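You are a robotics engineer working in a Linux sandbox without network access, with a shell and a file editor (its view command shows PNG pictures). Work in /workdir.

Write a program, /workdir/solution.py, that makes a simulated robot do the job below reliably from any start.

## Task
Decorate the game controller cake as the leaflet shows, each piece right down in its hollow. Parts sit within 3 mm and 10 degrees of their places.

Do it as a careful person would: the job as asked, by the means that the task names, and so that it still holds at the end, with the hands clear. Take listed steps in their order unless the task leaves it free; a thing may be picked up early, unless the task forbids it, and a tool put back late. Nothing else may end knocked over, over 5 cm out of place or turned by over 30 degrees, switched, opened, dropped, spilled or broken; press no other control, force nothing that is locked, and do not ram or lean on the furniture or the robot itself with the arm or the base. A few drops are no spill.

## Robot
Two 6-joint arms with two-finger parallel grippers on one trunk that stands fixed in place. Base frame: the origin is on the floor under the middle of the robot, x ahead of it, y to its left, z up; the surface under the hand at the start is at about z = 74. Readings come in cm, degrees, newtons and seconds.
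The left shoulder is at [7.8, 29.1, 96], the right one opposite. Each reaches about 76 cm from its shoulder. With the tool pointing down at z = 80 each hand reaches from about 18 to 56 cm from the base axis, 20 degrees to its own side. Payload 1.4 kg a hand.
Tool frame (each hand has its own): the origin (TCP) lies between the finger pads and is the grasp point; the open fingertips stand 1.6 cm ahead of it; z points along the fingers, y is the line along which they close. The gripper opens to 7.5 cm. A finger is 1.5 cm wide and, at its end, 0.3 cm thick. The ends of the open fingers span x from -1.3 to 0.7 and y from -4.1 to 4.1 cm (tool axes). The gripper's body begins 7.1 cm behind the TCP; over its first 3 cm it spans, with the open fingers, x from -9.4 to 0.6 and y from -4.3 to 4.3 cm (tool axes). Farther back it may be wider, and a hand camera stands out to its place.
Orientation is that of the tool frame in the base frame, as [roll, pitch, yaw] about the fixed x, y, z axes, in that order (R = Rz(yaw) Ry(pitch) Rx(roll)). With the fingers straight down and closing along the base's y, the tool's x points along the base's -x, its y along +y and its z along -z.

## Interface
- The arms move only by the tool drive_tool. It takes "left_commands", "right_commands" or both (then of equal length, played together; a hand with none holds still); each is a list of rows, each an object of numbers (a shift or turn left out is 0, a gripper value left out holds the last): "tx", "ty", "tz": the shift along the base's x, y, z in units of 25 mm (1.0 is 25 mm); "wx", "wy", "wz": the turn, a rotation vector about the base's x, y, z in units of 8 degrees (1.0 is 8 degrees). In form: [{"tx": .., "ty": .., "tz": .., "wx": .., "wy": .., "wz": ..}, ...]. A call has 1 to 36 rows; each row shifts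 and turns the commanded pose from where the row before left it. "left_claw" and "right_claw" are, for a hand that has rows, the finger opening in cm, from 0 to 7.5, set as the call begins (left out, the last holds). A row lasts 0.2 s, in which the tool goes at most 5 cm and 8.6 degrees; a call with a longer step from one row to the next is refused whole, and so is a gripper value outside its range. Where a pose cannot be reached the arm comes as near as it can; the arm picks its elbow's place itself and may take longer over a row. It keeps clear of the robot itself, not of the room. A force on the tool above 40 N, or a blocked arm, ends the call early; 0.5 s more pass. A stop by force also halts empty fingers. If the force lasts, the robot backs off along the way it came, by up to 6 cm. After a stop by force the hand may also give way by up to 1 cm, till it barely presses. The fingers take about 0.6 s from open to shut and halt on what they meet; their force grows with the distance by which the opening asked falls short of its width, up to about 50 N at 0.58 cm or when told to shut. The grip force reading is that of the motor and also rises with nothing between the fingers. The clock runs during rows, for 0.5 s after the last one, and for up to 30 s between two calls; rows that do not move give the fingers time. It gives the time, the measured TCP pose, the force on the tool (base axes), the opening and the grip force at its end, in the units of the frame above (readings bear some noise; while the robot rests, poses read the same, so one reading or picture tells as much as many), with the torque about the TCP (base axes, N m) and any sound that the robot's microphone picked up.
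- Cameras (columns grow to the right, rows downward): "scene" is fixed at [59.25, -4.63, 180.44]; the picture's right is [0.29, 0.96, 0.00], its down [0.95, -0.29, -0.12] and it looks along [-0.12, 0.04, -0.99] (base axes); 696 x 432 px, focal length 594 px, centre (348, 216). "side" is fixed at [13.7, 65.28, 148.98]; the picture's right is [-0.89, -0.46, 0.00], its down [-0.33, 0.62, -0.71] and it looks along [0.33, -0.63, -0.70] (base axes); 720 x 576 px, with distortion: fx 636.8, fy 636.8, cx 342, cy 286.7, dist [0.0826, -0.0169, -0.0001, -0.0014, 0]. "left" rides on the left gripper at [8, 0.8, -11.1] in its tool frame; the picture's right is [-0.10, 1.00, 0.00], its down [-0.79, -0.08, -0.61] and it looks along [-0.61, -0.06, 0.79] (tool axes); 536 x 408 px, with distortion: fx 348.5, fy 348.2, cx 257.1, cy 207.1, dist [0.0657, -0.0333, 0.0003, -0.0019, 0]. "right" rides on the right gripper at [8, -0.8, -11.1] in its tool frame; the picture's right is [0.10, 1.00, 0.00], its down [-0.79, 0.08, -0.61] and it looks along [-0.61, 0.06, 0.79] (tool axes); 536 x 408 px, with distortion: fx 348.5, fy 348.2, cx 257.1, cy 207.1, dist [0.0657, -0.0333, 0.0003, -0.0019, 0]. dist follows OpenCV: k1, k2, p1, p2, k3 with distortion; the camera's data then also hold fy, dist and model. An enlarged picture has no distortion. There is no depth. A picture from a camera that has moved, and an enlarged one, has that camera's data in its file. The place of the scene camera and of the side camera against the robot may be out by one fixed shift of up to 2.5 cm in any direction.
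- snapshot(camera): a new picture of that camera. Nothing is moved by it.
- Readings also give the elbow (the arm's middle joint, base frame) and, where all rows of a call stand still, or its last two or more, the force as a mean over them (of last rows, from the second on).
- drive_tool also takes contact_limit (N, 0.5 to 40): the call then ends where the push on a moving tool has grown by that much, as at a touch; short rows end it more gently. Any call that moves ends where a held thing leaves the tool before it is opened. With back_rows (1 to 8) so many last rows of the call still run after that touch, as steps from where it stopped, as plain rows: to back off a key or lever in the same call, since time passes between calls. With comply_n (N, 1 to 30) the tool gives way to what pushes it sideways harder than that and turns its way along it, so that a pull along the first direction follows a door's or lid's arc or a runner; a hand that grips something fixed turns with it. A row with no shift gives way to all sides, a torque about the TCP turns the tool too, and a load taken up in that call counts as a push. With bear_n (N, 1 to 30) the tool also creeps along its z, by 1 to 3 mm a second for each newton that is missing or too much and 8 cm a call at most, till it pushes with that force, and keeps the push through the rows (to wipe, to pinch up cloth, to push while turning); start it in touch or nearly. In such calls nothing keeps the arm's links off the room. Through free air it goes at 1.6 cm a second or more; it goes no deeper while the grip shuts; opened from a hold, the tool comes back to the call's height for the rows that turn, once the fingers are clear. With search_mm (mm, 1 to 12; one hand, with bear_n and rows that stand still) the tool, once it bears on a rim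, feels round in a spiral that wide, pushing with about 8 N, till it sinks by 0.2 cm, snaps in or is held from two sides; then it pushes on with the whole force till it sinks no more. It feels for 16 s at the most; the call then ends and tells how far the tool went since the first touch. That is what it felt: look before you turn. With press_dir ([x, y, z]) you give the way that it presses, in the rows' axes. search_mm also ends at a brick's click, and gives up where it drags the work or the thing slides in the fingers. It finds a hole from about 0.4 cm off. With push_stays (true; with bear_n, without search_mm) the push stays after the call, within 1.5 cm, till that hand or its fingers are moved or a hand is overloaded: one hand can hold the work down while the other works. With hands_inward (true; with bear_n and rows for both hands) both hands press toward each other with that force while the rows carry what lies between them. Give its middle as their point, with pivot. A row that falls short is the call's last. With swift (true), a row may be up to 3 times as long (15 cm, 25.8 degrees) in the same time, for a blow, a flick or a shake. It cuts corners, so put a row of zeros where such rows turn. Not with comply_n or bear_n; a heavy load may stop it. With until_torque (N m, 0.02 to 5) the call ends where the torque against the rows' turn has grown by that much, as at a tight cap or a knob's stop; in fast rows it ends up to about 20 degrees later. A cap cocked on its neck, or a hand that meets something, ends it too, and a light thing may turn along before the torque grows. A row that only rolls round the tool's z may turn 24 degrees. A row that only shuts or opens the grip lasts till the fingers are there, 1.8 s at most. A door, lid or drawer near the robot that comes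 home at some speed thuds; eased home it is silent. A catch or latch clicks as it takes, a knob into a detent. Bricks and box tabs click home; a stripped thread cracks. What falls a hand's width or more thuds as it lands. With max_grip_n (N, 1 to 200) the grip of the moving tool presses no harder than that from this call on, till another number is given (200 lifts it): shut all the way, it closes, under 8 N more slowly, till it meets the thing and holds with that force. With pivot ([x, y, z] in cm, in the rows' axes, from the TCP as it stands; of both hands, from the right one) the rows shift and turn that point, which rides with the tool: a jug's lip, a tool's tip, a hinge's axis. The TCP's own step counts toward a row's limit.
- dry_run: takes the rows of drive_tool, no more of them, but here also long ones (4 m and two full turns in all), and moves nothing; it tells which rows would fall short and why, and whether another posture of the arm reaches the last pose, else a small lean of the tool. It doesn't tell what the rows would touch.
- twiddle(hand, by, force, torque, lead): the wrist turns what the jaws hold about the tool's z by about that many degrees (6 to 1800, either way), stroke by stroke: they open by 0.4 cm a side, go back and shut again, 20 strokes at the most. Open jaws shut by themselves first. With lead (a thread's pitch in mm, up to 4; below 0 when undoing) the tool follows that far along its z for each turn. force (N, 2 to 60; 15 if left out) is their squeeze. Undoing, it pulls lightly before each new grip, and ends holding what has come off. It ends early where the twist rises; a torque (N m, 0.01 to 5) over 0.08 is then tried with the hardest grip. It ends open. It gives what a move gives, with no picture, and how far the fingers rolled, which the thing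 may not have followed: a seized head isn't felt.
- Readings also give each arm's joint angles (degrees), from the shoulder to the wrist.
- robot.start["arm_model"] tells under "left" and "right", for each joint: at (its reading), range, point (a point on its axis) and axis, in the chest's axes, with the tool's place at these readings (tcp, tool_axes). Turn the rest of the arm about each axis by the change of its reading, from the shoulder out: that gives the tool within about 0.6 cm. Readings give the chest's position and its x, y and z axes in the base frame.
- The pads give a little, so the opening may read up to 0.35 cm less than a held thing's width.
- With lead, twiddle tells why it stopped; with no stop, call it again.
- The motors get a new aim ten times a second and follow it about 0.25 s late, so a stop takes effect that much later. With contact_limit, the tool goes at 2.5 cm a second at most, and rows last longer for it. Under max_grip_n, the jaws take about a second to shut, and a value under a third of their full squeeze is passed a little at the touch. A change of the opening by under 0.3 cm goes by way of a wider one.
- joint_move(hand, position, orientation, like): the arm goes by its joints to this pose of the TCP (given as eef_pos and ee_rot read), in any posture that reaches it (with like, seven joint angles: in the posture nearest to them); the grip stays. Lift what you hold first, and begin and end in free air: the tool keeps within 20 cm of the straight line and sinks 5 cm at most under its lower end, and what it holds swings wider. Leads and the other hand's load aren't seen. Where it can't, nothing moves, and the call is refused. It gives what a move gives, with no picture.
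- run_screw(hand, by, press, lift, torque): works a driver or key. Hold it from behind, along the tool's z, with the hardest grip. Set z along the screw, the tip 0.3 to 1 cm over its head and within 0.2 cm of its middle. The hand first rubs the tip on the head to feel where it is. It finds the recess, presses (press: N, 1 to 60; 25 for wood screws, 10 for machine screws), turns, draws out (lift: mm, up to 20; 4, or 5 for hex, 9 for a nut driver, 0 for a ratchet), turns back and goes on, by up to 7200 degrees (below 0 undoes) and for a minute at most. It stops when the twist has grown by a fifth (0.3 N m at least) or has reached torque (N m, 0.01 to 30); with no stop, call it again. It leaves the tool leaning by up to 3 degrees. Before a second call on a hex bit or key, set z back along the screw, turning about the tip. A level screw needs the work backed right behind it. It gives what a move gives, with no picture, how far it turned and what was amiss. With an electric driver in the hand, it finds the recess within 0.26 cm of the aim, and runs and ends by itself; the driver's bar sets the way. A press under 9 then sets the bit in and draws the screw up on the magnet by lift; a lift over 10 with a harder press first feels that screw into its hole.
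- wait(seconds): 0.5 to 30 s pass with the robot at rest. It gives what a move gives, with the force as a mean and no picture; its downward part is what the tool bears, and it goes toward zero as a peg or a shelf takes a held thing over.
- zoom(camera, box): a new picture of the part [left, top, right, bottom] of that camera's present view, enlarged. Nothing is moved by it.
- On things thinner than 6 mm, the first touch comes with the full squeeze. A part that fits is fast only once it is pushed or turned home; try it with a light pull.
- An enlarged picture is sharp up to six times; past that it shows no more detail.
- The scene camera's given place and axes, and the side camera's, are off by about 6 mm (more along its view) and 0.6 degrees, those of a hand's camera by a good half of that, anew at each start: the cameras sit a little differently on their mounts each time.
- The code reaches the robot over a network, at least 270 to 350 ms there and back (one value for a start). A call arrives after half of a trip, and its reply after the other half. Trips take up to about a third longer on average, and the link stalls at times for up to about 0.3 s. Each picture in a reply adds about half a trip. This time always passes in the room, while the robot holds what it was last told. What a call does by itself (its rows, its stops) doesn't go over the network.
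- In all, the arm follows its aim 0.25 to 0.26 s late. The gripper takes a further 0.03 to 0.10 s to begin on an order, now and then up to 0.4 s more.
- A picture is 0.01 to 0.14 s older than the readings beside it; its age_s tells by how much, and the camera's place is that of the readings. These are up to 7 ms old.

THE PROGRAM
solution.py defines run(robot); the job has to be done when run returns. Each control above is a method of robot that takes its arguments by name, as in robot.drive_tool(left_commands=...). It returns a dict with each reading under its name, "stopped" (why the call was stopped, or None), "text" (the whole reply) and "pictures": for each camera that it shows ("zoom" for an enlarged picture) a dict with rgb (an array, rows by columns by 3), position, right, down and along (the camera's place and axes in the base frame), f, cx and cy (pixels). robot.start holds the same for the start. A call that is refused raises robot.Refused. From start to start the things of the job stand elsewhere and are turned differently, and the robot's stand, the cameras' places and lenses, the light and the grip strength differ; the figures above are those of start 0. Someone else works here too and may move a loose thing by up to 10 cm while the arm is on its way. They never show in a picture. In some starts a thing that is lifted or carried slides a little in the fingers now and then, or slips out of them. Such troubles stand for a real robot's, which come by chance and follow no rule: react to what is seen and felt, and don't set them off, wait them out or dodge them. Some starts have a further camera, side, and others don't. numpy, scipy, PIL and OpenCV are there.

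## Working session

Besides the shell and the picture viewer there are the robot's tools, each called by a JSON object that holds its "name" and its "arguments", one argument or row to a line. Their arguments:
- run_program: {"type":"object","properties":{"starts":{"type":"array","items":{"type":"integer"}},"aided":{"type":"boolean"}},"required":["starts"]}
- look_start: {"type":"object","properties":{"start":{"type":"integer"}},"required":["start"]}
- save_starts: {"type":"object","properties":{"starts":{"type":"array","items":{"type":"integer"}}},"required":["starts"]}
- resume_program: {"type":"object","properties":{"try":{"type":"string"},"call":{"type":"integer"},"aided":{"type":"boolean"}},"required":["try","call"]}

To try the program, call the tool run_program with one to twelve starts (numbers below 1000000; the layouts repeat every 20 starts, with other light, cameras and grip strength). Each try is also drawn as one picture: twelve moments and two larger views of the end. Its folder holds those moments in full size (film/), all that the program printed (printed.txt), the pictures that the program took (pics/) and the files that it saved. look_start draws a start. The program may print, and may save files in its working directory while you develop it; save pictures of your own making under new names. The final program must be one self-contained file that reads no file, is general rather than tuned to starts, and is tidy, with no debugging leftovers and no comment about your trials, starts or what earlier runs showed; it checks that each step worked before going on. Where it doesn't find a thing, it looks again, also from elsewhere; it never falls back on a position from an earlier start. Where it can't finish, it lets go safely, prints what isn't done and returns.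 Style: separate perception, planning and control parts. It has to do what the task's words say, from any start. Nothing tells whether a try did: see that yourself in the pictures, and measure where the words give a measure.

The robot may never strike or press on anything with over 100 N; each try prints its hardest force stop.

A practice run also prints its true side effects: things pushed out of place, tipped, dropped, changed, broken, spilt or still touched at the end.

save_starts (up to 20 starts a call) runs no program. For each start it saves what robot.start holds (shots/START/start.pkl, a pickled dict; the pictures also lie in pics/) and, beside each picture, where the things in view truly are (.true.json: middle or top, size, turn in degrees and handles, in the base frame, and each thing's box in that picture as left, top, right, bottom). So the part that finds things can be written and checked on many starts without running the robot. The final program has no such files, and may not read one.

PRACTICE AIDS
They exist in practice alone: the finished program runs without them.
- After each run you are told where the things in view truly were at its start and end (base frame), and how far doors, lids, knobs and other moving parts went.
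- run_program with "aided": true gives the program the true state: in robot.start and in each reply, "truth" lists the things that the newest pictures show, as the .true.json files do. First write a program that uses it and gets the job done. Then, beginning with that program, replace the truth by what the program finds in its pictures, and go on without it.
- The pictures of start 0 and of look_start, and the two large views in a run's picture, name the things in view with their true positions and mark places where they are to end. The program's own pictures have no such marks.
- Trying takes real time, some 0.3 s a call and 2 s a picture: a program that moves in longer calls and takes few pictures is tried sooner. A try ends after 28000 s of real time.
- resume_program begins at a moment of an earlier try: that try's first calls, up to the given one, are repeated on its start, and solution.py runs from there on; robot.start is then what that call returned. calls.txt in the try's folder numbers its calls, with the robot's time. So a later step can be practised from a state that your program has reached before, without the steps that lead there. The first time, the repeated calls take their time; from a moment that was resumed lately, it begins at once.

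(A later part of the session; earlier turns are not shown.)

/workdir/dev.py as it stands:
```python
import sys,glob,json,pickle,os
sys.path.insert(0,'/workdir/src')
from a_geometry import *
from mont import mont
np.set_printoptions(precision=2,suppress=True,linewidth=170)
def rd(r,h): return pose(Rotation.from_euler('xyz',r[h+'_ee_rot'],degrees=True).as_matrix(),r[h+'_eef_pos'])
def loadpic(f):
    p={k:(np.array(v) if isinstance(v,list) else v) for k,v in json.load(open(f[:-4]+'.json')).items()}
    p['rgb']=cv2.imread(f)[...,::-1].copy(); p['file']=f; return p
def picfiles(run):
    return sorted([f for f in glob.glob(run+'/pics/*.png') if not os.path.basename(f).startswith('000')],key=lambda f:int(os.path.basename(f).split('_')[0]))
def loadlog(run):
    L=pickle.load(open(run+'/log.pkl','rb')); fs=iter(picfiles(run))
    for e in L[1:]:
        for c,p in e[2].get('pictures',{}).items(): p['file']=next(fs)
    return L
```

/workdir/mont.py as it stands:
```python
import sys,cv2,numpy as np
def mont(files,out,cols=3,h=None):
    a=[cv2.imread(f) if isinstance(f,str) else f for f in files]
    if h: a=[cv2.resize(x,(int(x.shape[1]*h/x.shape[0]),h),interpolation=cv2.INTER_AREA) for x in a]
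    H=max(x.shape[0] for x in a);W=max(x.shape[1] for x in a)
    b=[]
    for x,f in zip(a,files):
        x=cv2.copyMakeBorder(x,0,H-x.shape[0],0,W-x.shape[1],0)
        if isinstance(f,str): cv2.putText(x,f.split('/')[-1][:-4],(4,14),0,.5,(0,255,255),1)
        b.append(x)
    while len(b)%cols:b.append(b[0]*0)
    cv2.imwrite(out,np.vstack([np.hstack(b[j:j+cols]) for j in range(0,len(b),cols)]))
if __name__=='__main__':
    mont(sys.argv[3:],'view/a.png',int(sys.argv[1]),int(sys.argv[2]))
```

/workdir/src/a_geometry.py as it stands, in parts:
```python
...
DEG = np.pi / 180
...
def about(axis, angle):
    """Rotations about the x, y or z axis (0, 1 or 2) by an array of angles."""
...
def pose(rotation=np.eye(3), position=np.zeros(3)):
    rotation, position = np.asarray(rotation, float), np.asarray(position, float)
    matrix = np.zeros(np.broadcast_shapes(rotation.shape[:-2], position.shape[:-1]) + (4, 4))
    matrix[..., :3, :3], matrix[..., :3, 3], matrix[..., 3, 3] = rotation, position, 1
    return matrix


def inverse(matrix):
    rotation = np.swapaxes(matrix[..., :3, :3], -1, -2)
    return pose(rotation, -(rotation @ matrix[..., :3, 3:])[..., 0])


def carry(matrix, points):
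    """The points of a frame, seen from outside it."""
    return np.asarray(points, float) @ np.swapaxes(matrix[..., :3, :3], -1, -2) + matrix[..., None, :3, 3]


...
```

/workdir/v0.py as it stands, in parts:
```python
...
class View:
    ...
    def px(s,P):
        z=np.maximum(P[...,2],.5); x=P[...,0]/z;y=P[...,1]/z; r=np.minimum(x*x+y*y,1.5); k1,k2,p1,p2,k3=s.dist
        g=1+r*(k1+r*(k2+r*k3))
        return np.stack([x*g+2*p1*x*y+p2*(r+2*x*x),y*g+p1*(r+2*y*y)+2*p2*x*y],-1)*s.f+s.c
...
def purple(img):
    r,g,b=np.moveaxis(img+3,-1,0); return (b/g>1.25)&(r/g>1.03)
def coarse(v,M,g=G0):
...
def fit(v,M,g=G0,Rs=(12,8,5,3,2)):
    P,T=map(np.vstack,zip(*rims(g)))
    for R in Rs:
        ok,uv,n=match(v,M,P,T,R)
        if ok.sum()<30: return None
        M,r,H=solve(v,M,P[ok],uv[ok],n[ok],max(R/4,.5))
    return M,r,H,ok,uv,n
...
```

View /workdir/view/a.png

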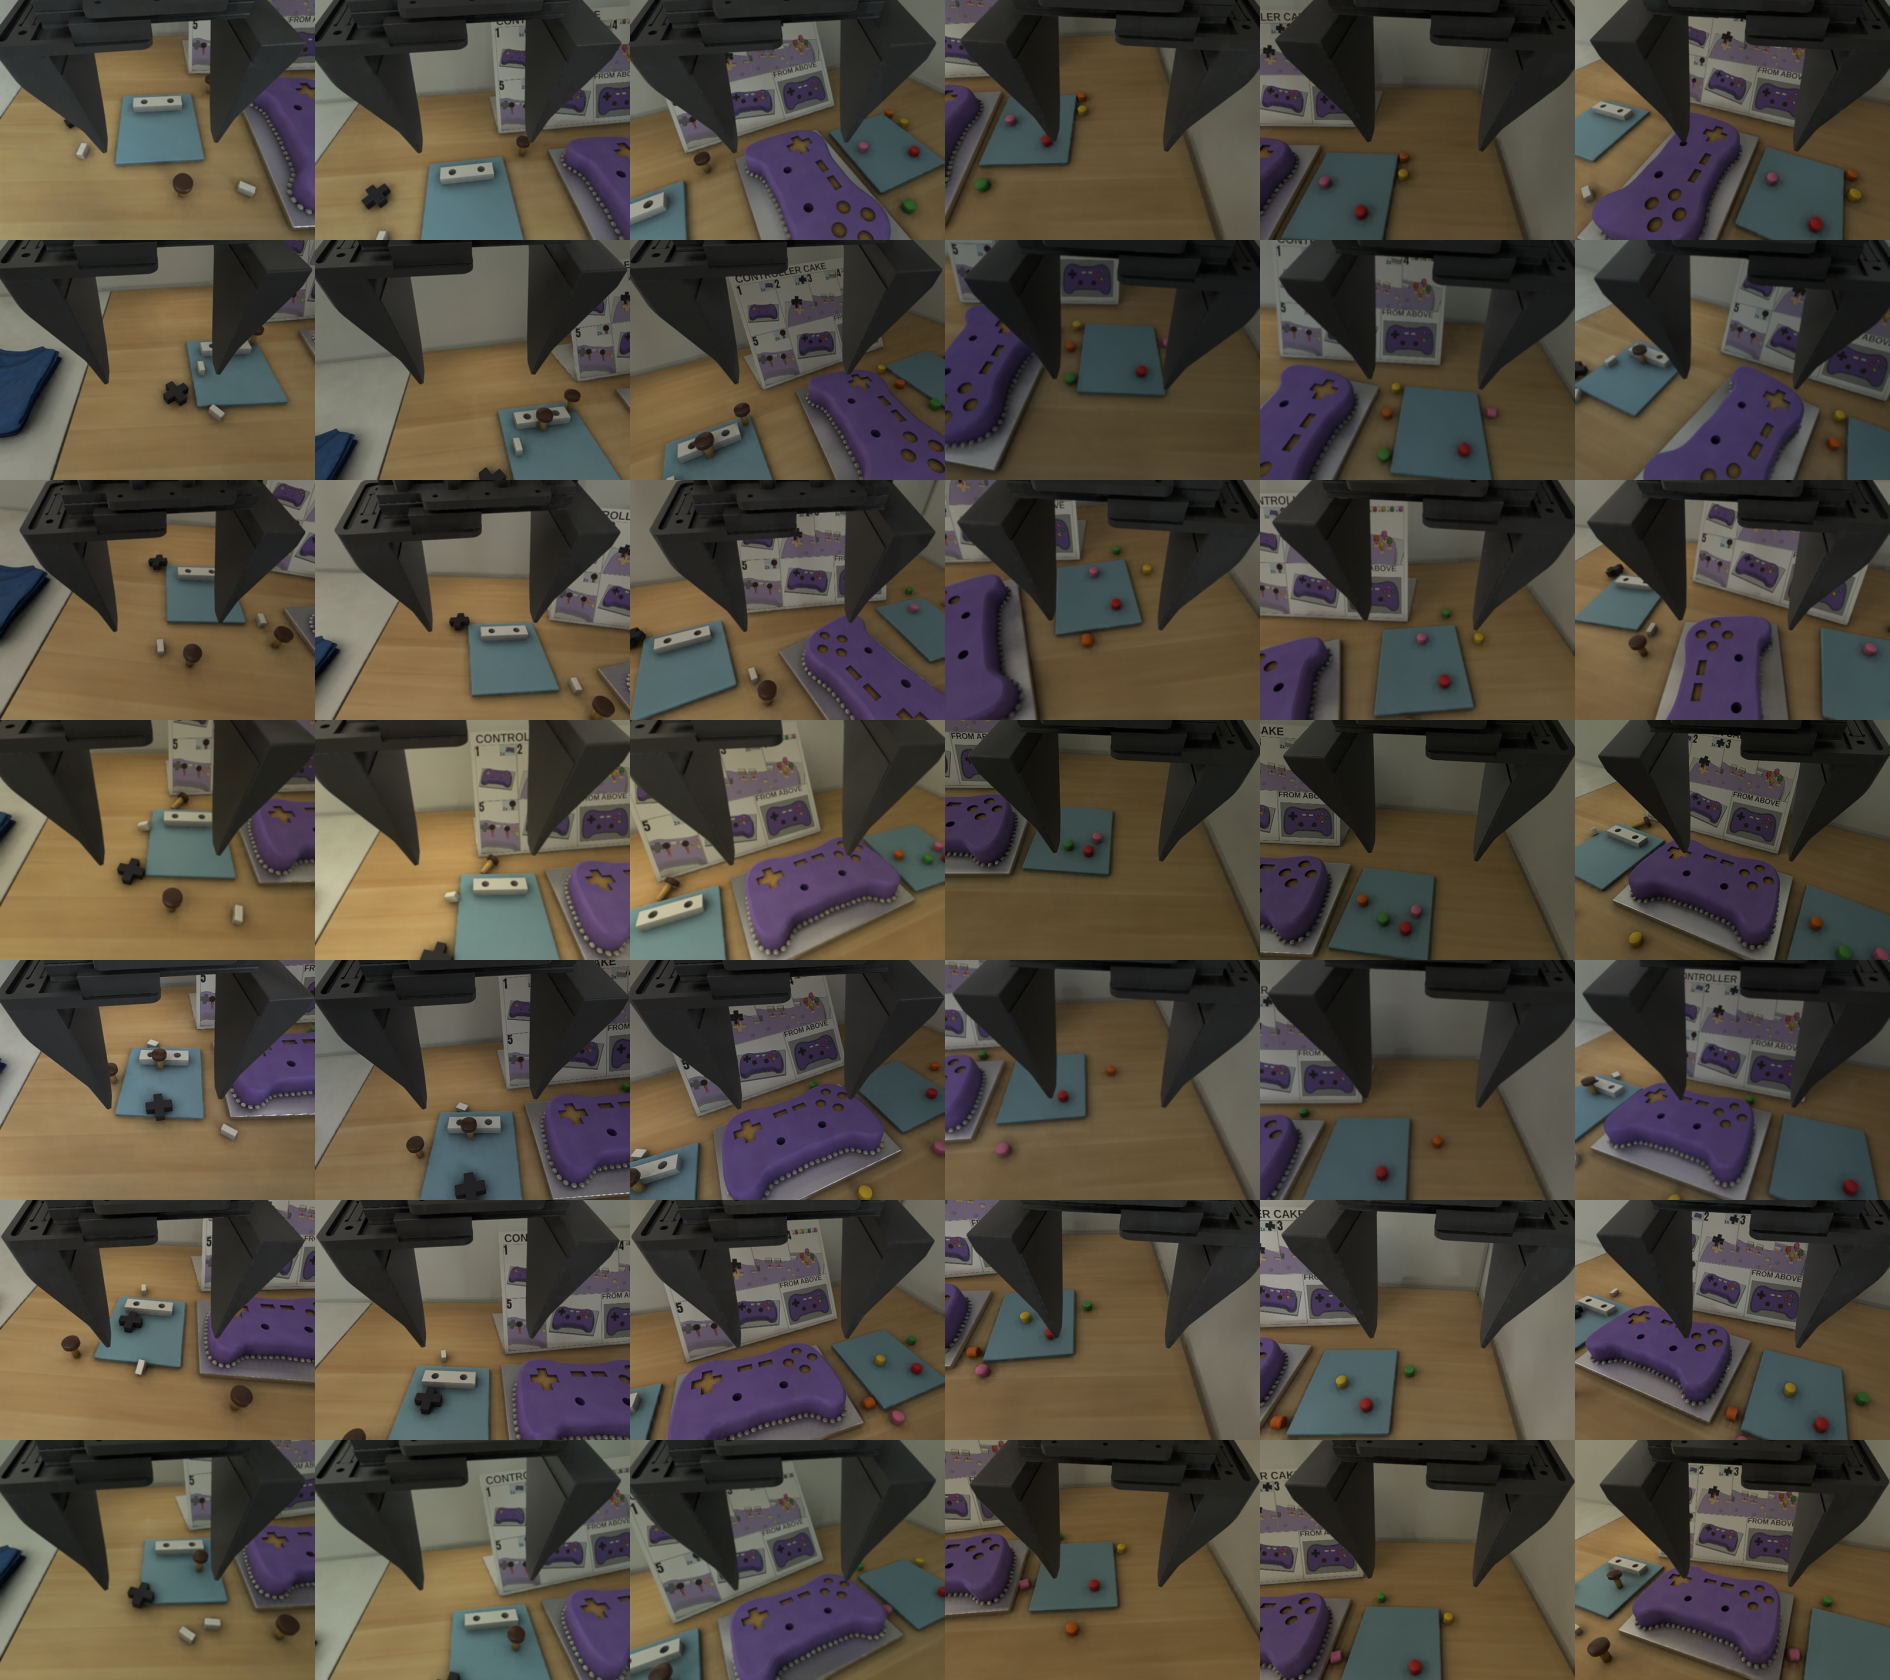

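```bash
cd /workdir
cat >> dev.py <<'E'
SURVEYS=['runs/012_start9','runs/012_start22']+['runs/013_start%d'%s for s in(20,23,24,33,35,37,39)]
def shots(run):
    L=loadlog(run); out=[]
    for name,kw,r,ex in L:
        if name=='zoom':
            p=loadpic(r['pictures']['zoom']['file']); out.append(dict(ex['tag'],pic=p))
    return L[0][2],out
E
cat > t7.py <<'E'
from dev import *
ims=[]
for run in SURVEYS:
    st,S=shots(run)
    for h in('left','right'):
        X=np.concatenate([cv2.GaussianBlur(s['pic']['rgb'].astype(np.float32),(0,0),1.2)[:260].reshape(-1,3) for s in S if s['side']==h and s['tag']!='fingers'])
        L=np.log(X+6); u=L[:,0]-L[:,1]; v=L[:,2]-L[:,1]
        w0=np.log(S[0 if h=='left' else 9]['pic']['rgb'][:60].reshape(-1,3)+6.); w=np.median(w0-w0[:,1:2],0)
        print(run,h,w,np.exp(np.median(w0[:,1])))
        H=np.histogram2d(v-w[2],u-w[0],300,[[-1.3,1.5],[-1.4,1.4]])[0]
        im=cv2.applyColorMap(np.uint8(np.clip(np.log1p(H)*32,0,255)),cv2.COLORMAP_INFERNO)[::-1].copy()
        for t in np.arange(-1,1.1,.5):
            cv2.line(im,(int((t+1.4)/2.8*300),0),(int((t+1.4)/2.8*300),300),(70,70,70)); cv2.line(im,(0,int((1.5-t)/2.8*300)),(300,int((1.5-t)/2.8*300)),(70,70,70))
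        ims.append(im)
mont(ims,'view/a.png',6)
E
python t7.py
```

```text
runs/012_start9 left [ 0.15  0.   -0.37] 121.00000000000003
runs/012_start9 right [ 0.19  0.   -0.36] 93.00000000000003
runs/012_start22 left [ 0.19  0.   -0.38] 121.00000000000003
runs/012_start22 right [ 0.18  0.   -0.36] 87.0
runs/013_start20 left [ 0.15  0.   -0.41] 119.99999999999997
runs/013_start20 right [ 0.22  0.   -0.46] 94.0
runs/013_start23 left [ 0.14  0.   -0.35] 122.00000000000003
runs/013_start23 right [ 0.19  0.   -0.39] 85.99999999999997
runs/013_start24 left [ 0.17  0.   -0.38] 110.99999999999997
runs/013_start24 right [ 0.14  0.   -0.35] 74.00000000000003
runs/013_start33 left [ 0.21  0.   -0.4 ] 105.99999999999997
runs/013_start33 right [ 0.2   0.   -0.39] 85.00000000000001
runs/013_start35 left [ 0.21  0.   -0.46] 125.00000000000004
runs/013_start35 right [ 0.18  0.   -0.44] 79.99999999999997
runs/013_start37 left [ 0.16  0.   -0.32] 121.00000000000003
runs/013_start37 right [ 0.18  0.   -0.34] 92.00000000000001
runs/013_start39 left [ 0.21  0.   -0.4 ] 119.00000000000003
runs/013_start39 right [ 0.2   0.   -0.38] 95.99999999999999
```

View /workdir/view/a.png

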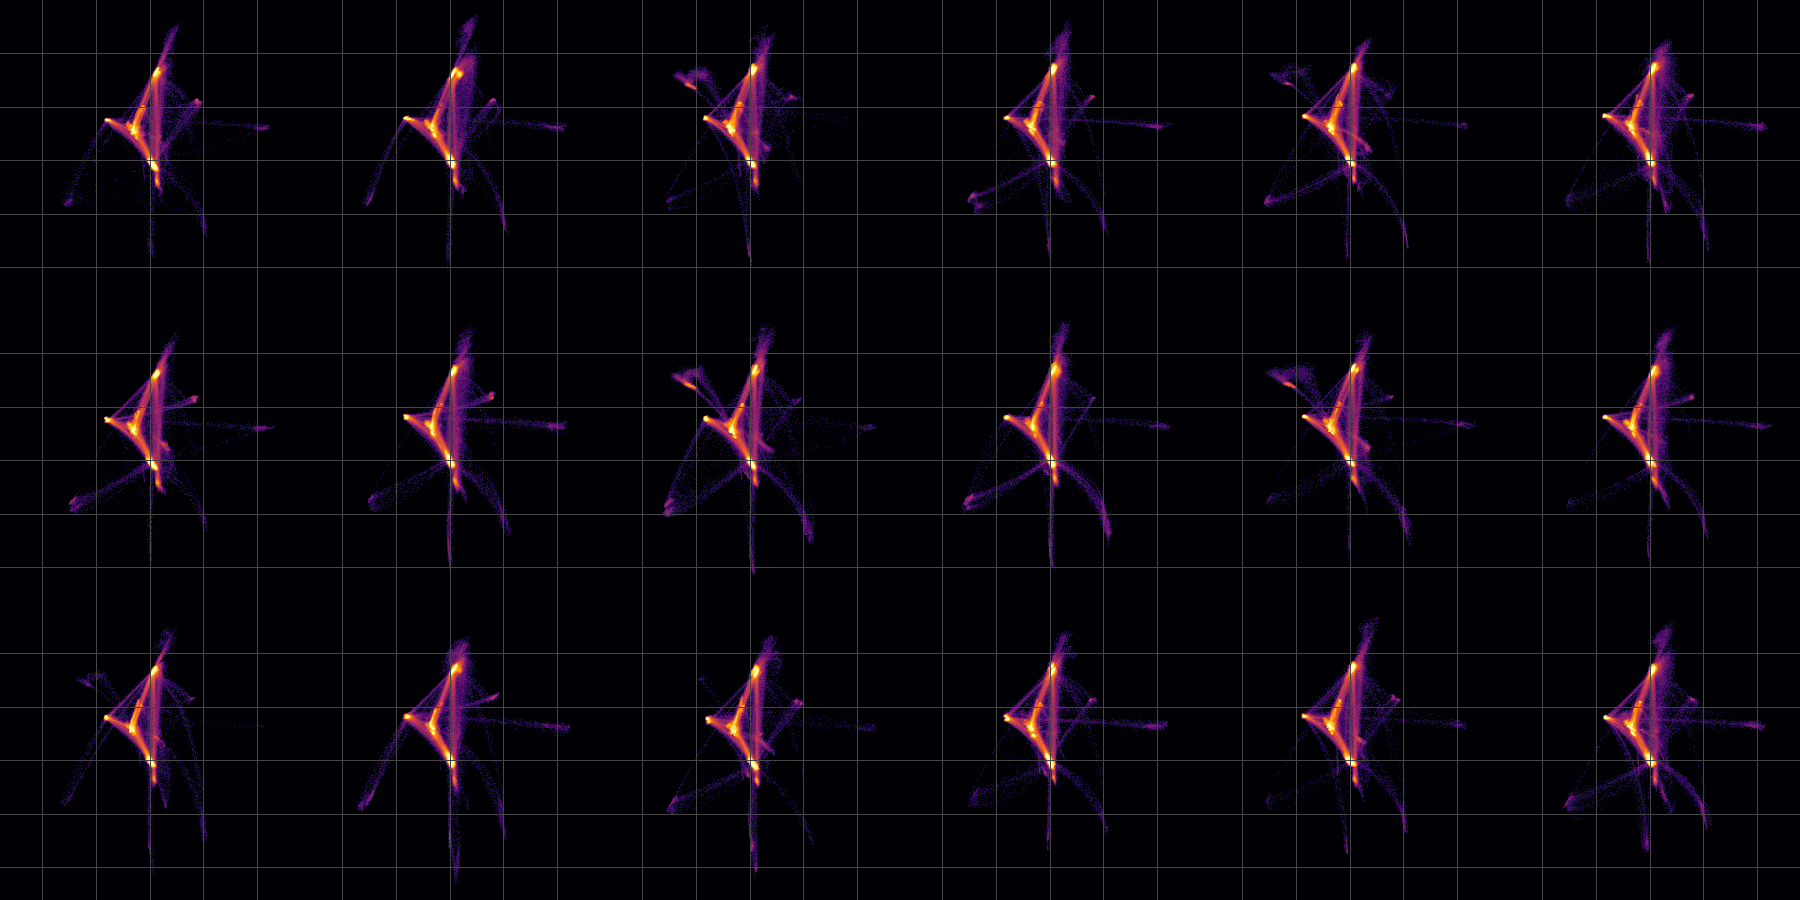

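```bash
cd /workdir
cat > t8.py <<'E'
from v0 import *
run,C='runs/005_start17',pose(about(2,-90*DEG),[51.5,6.5,80])
f=picfiles(run)[0]
v=View(loadpic(f)); M=coarse(v,inverse(v.pose)@C); o=fit(v,M); print(f,inverse(o[0])[:3,3])
gx,gy=np.meshgrid(np.arange(-17,17,.0333),np.arange(12,-12,-.0333)); ims=[]
for z in (-.3,-5.4):
    uv=v.px(carry(o[0],np.stack([gx,gy,0*gx+z],-1))).astype(np.float32)
    im=cv2.remap(v.rgb[...,::-1],uv[...,0],uv[...,1],cv2.INTER_LINEAR); im=np.uint8(np.clip(im*1.6,0,255))
    if z>-1:
        m=purple(cv2.GaussianBlur(im[...,::-1].astype(np.float32),(0,0),2)); m=ndimage.binary_fill_holes(ndimage.binary_opening(m,np.ones((9,9))))
        c=max(cv2.findContours(np.uint8(m),cv2.RETR_EXTERNAL,cv2.CHAIN_APPROX_NONE)[0],key=len); c=cv2.approxPolyDP(c,4,True)[:,0]
        print(np.round(np.c_[c[:,0]*.0333-17,12-c[:,1]*.0333],1).tolist())
    for t in range(-16,17,2):
        cv2.line(im,(int((t+17)*30),0),(int((t+17)*30),720),(0,120,0)); cv2.line(im,(0,int((12-t)*30)),(1020,int((12-t)*30)),(0,120,0))
    ims.append(im)
mont(ims,'view/a.png',2)
E
python t8.py
```

```text
runs/005_start17/pics/004_zoom.png [  7.32   2.32 137.5 ]
[[-12.7, 5.1], [-13.6, 2.3], [-14.1, -2.7], [-14.1, -5.8], [-13.4, -7.8], [-8.9, -7.8], [-7.7, -6.7], [-5.4, -6.2], [0.1, -5.9], [6.2, -6.2], [6.3, 1.0], [5.7, 1.3], [5.2, 2.0], [5.4, 2.8], [6.3, 3.3], [6.2, 7.2], [3.3, 6.5], [-1.2, 6.4], [-3.4, 6.6], [-7.1, 7.6], [-9.1, 7.6], [-10.5, 7.2], [-11.4, 6.7]]
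```

View /workdir/view/a.png

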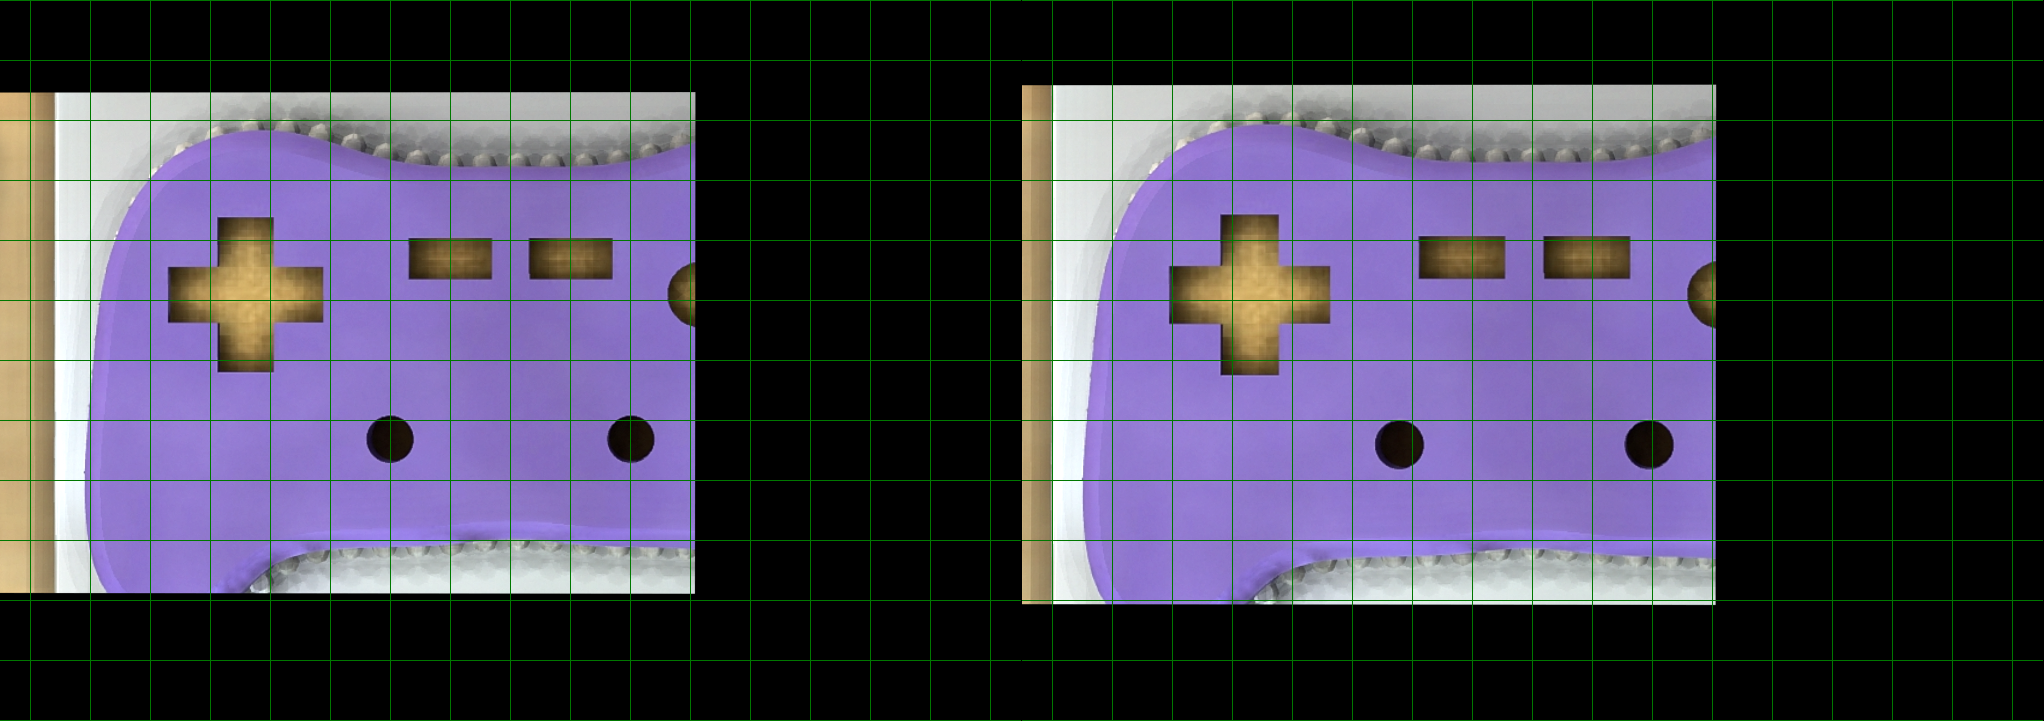

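```bash
cd /workdir && sed -i 's/f=picfiles(run)\[0\]/f=picfiles(run)[2]/' t8.py && python t8.py && python -c "
import cv2
a=cv2.imread('view/a.png'); cv2.imwrite('view/a.png',cv2.resize(a,None,fx=.7,fy=.7,interpolation=cv2.INTER_AREA))"; grep -h leaflet -A0 shots/*/pics/*.true.json | head -c 0; python - <<'E'
import json,glob
for f in glob.glob('/workdir/shots/*/pics/*.true.json'):
    for t in json.load(open(f))['things']:
        if 'leaflet' in t['name']: print(t); raise SystemExit
E
```

```text
runs/005_start17/pics/006_zoom.png [  5.86   2.12 137.67]
[[-13.0, 4.5], [-13.7, 1.9], [-14.2, -4.9], [-13.7, -7.3], [-13.0, -8.2], [-12.4, -8.5], [-11.4, -8.7], [-10.3, -8.6], [-9.1, -7.9], [-7.7, -6.7], [-6.5, -6.3], [0.3, -6.0], [6.6, -6.3], [8.0, -6.8], [10.0, -8.5], [11.1, -8.8], [12.8, -8.4], [13.4, -8.0], [14.0, -7.0], [14.3, -4.0], [14.1, -0.1], [13.6, 3.2], [12.4, 5.8], [11.5, 6.7], [10.6, 7.3], [9.5, 7.6], [8.1, 7.7], [3.5, 6.6], [-2.3, 6.5], [-4.4, 6.8], [-7.1, 7.6], [-9.4, 7.6], [-10.6, 7.2], [-11.5, 6.6], [-12.4, 5.5]]
```

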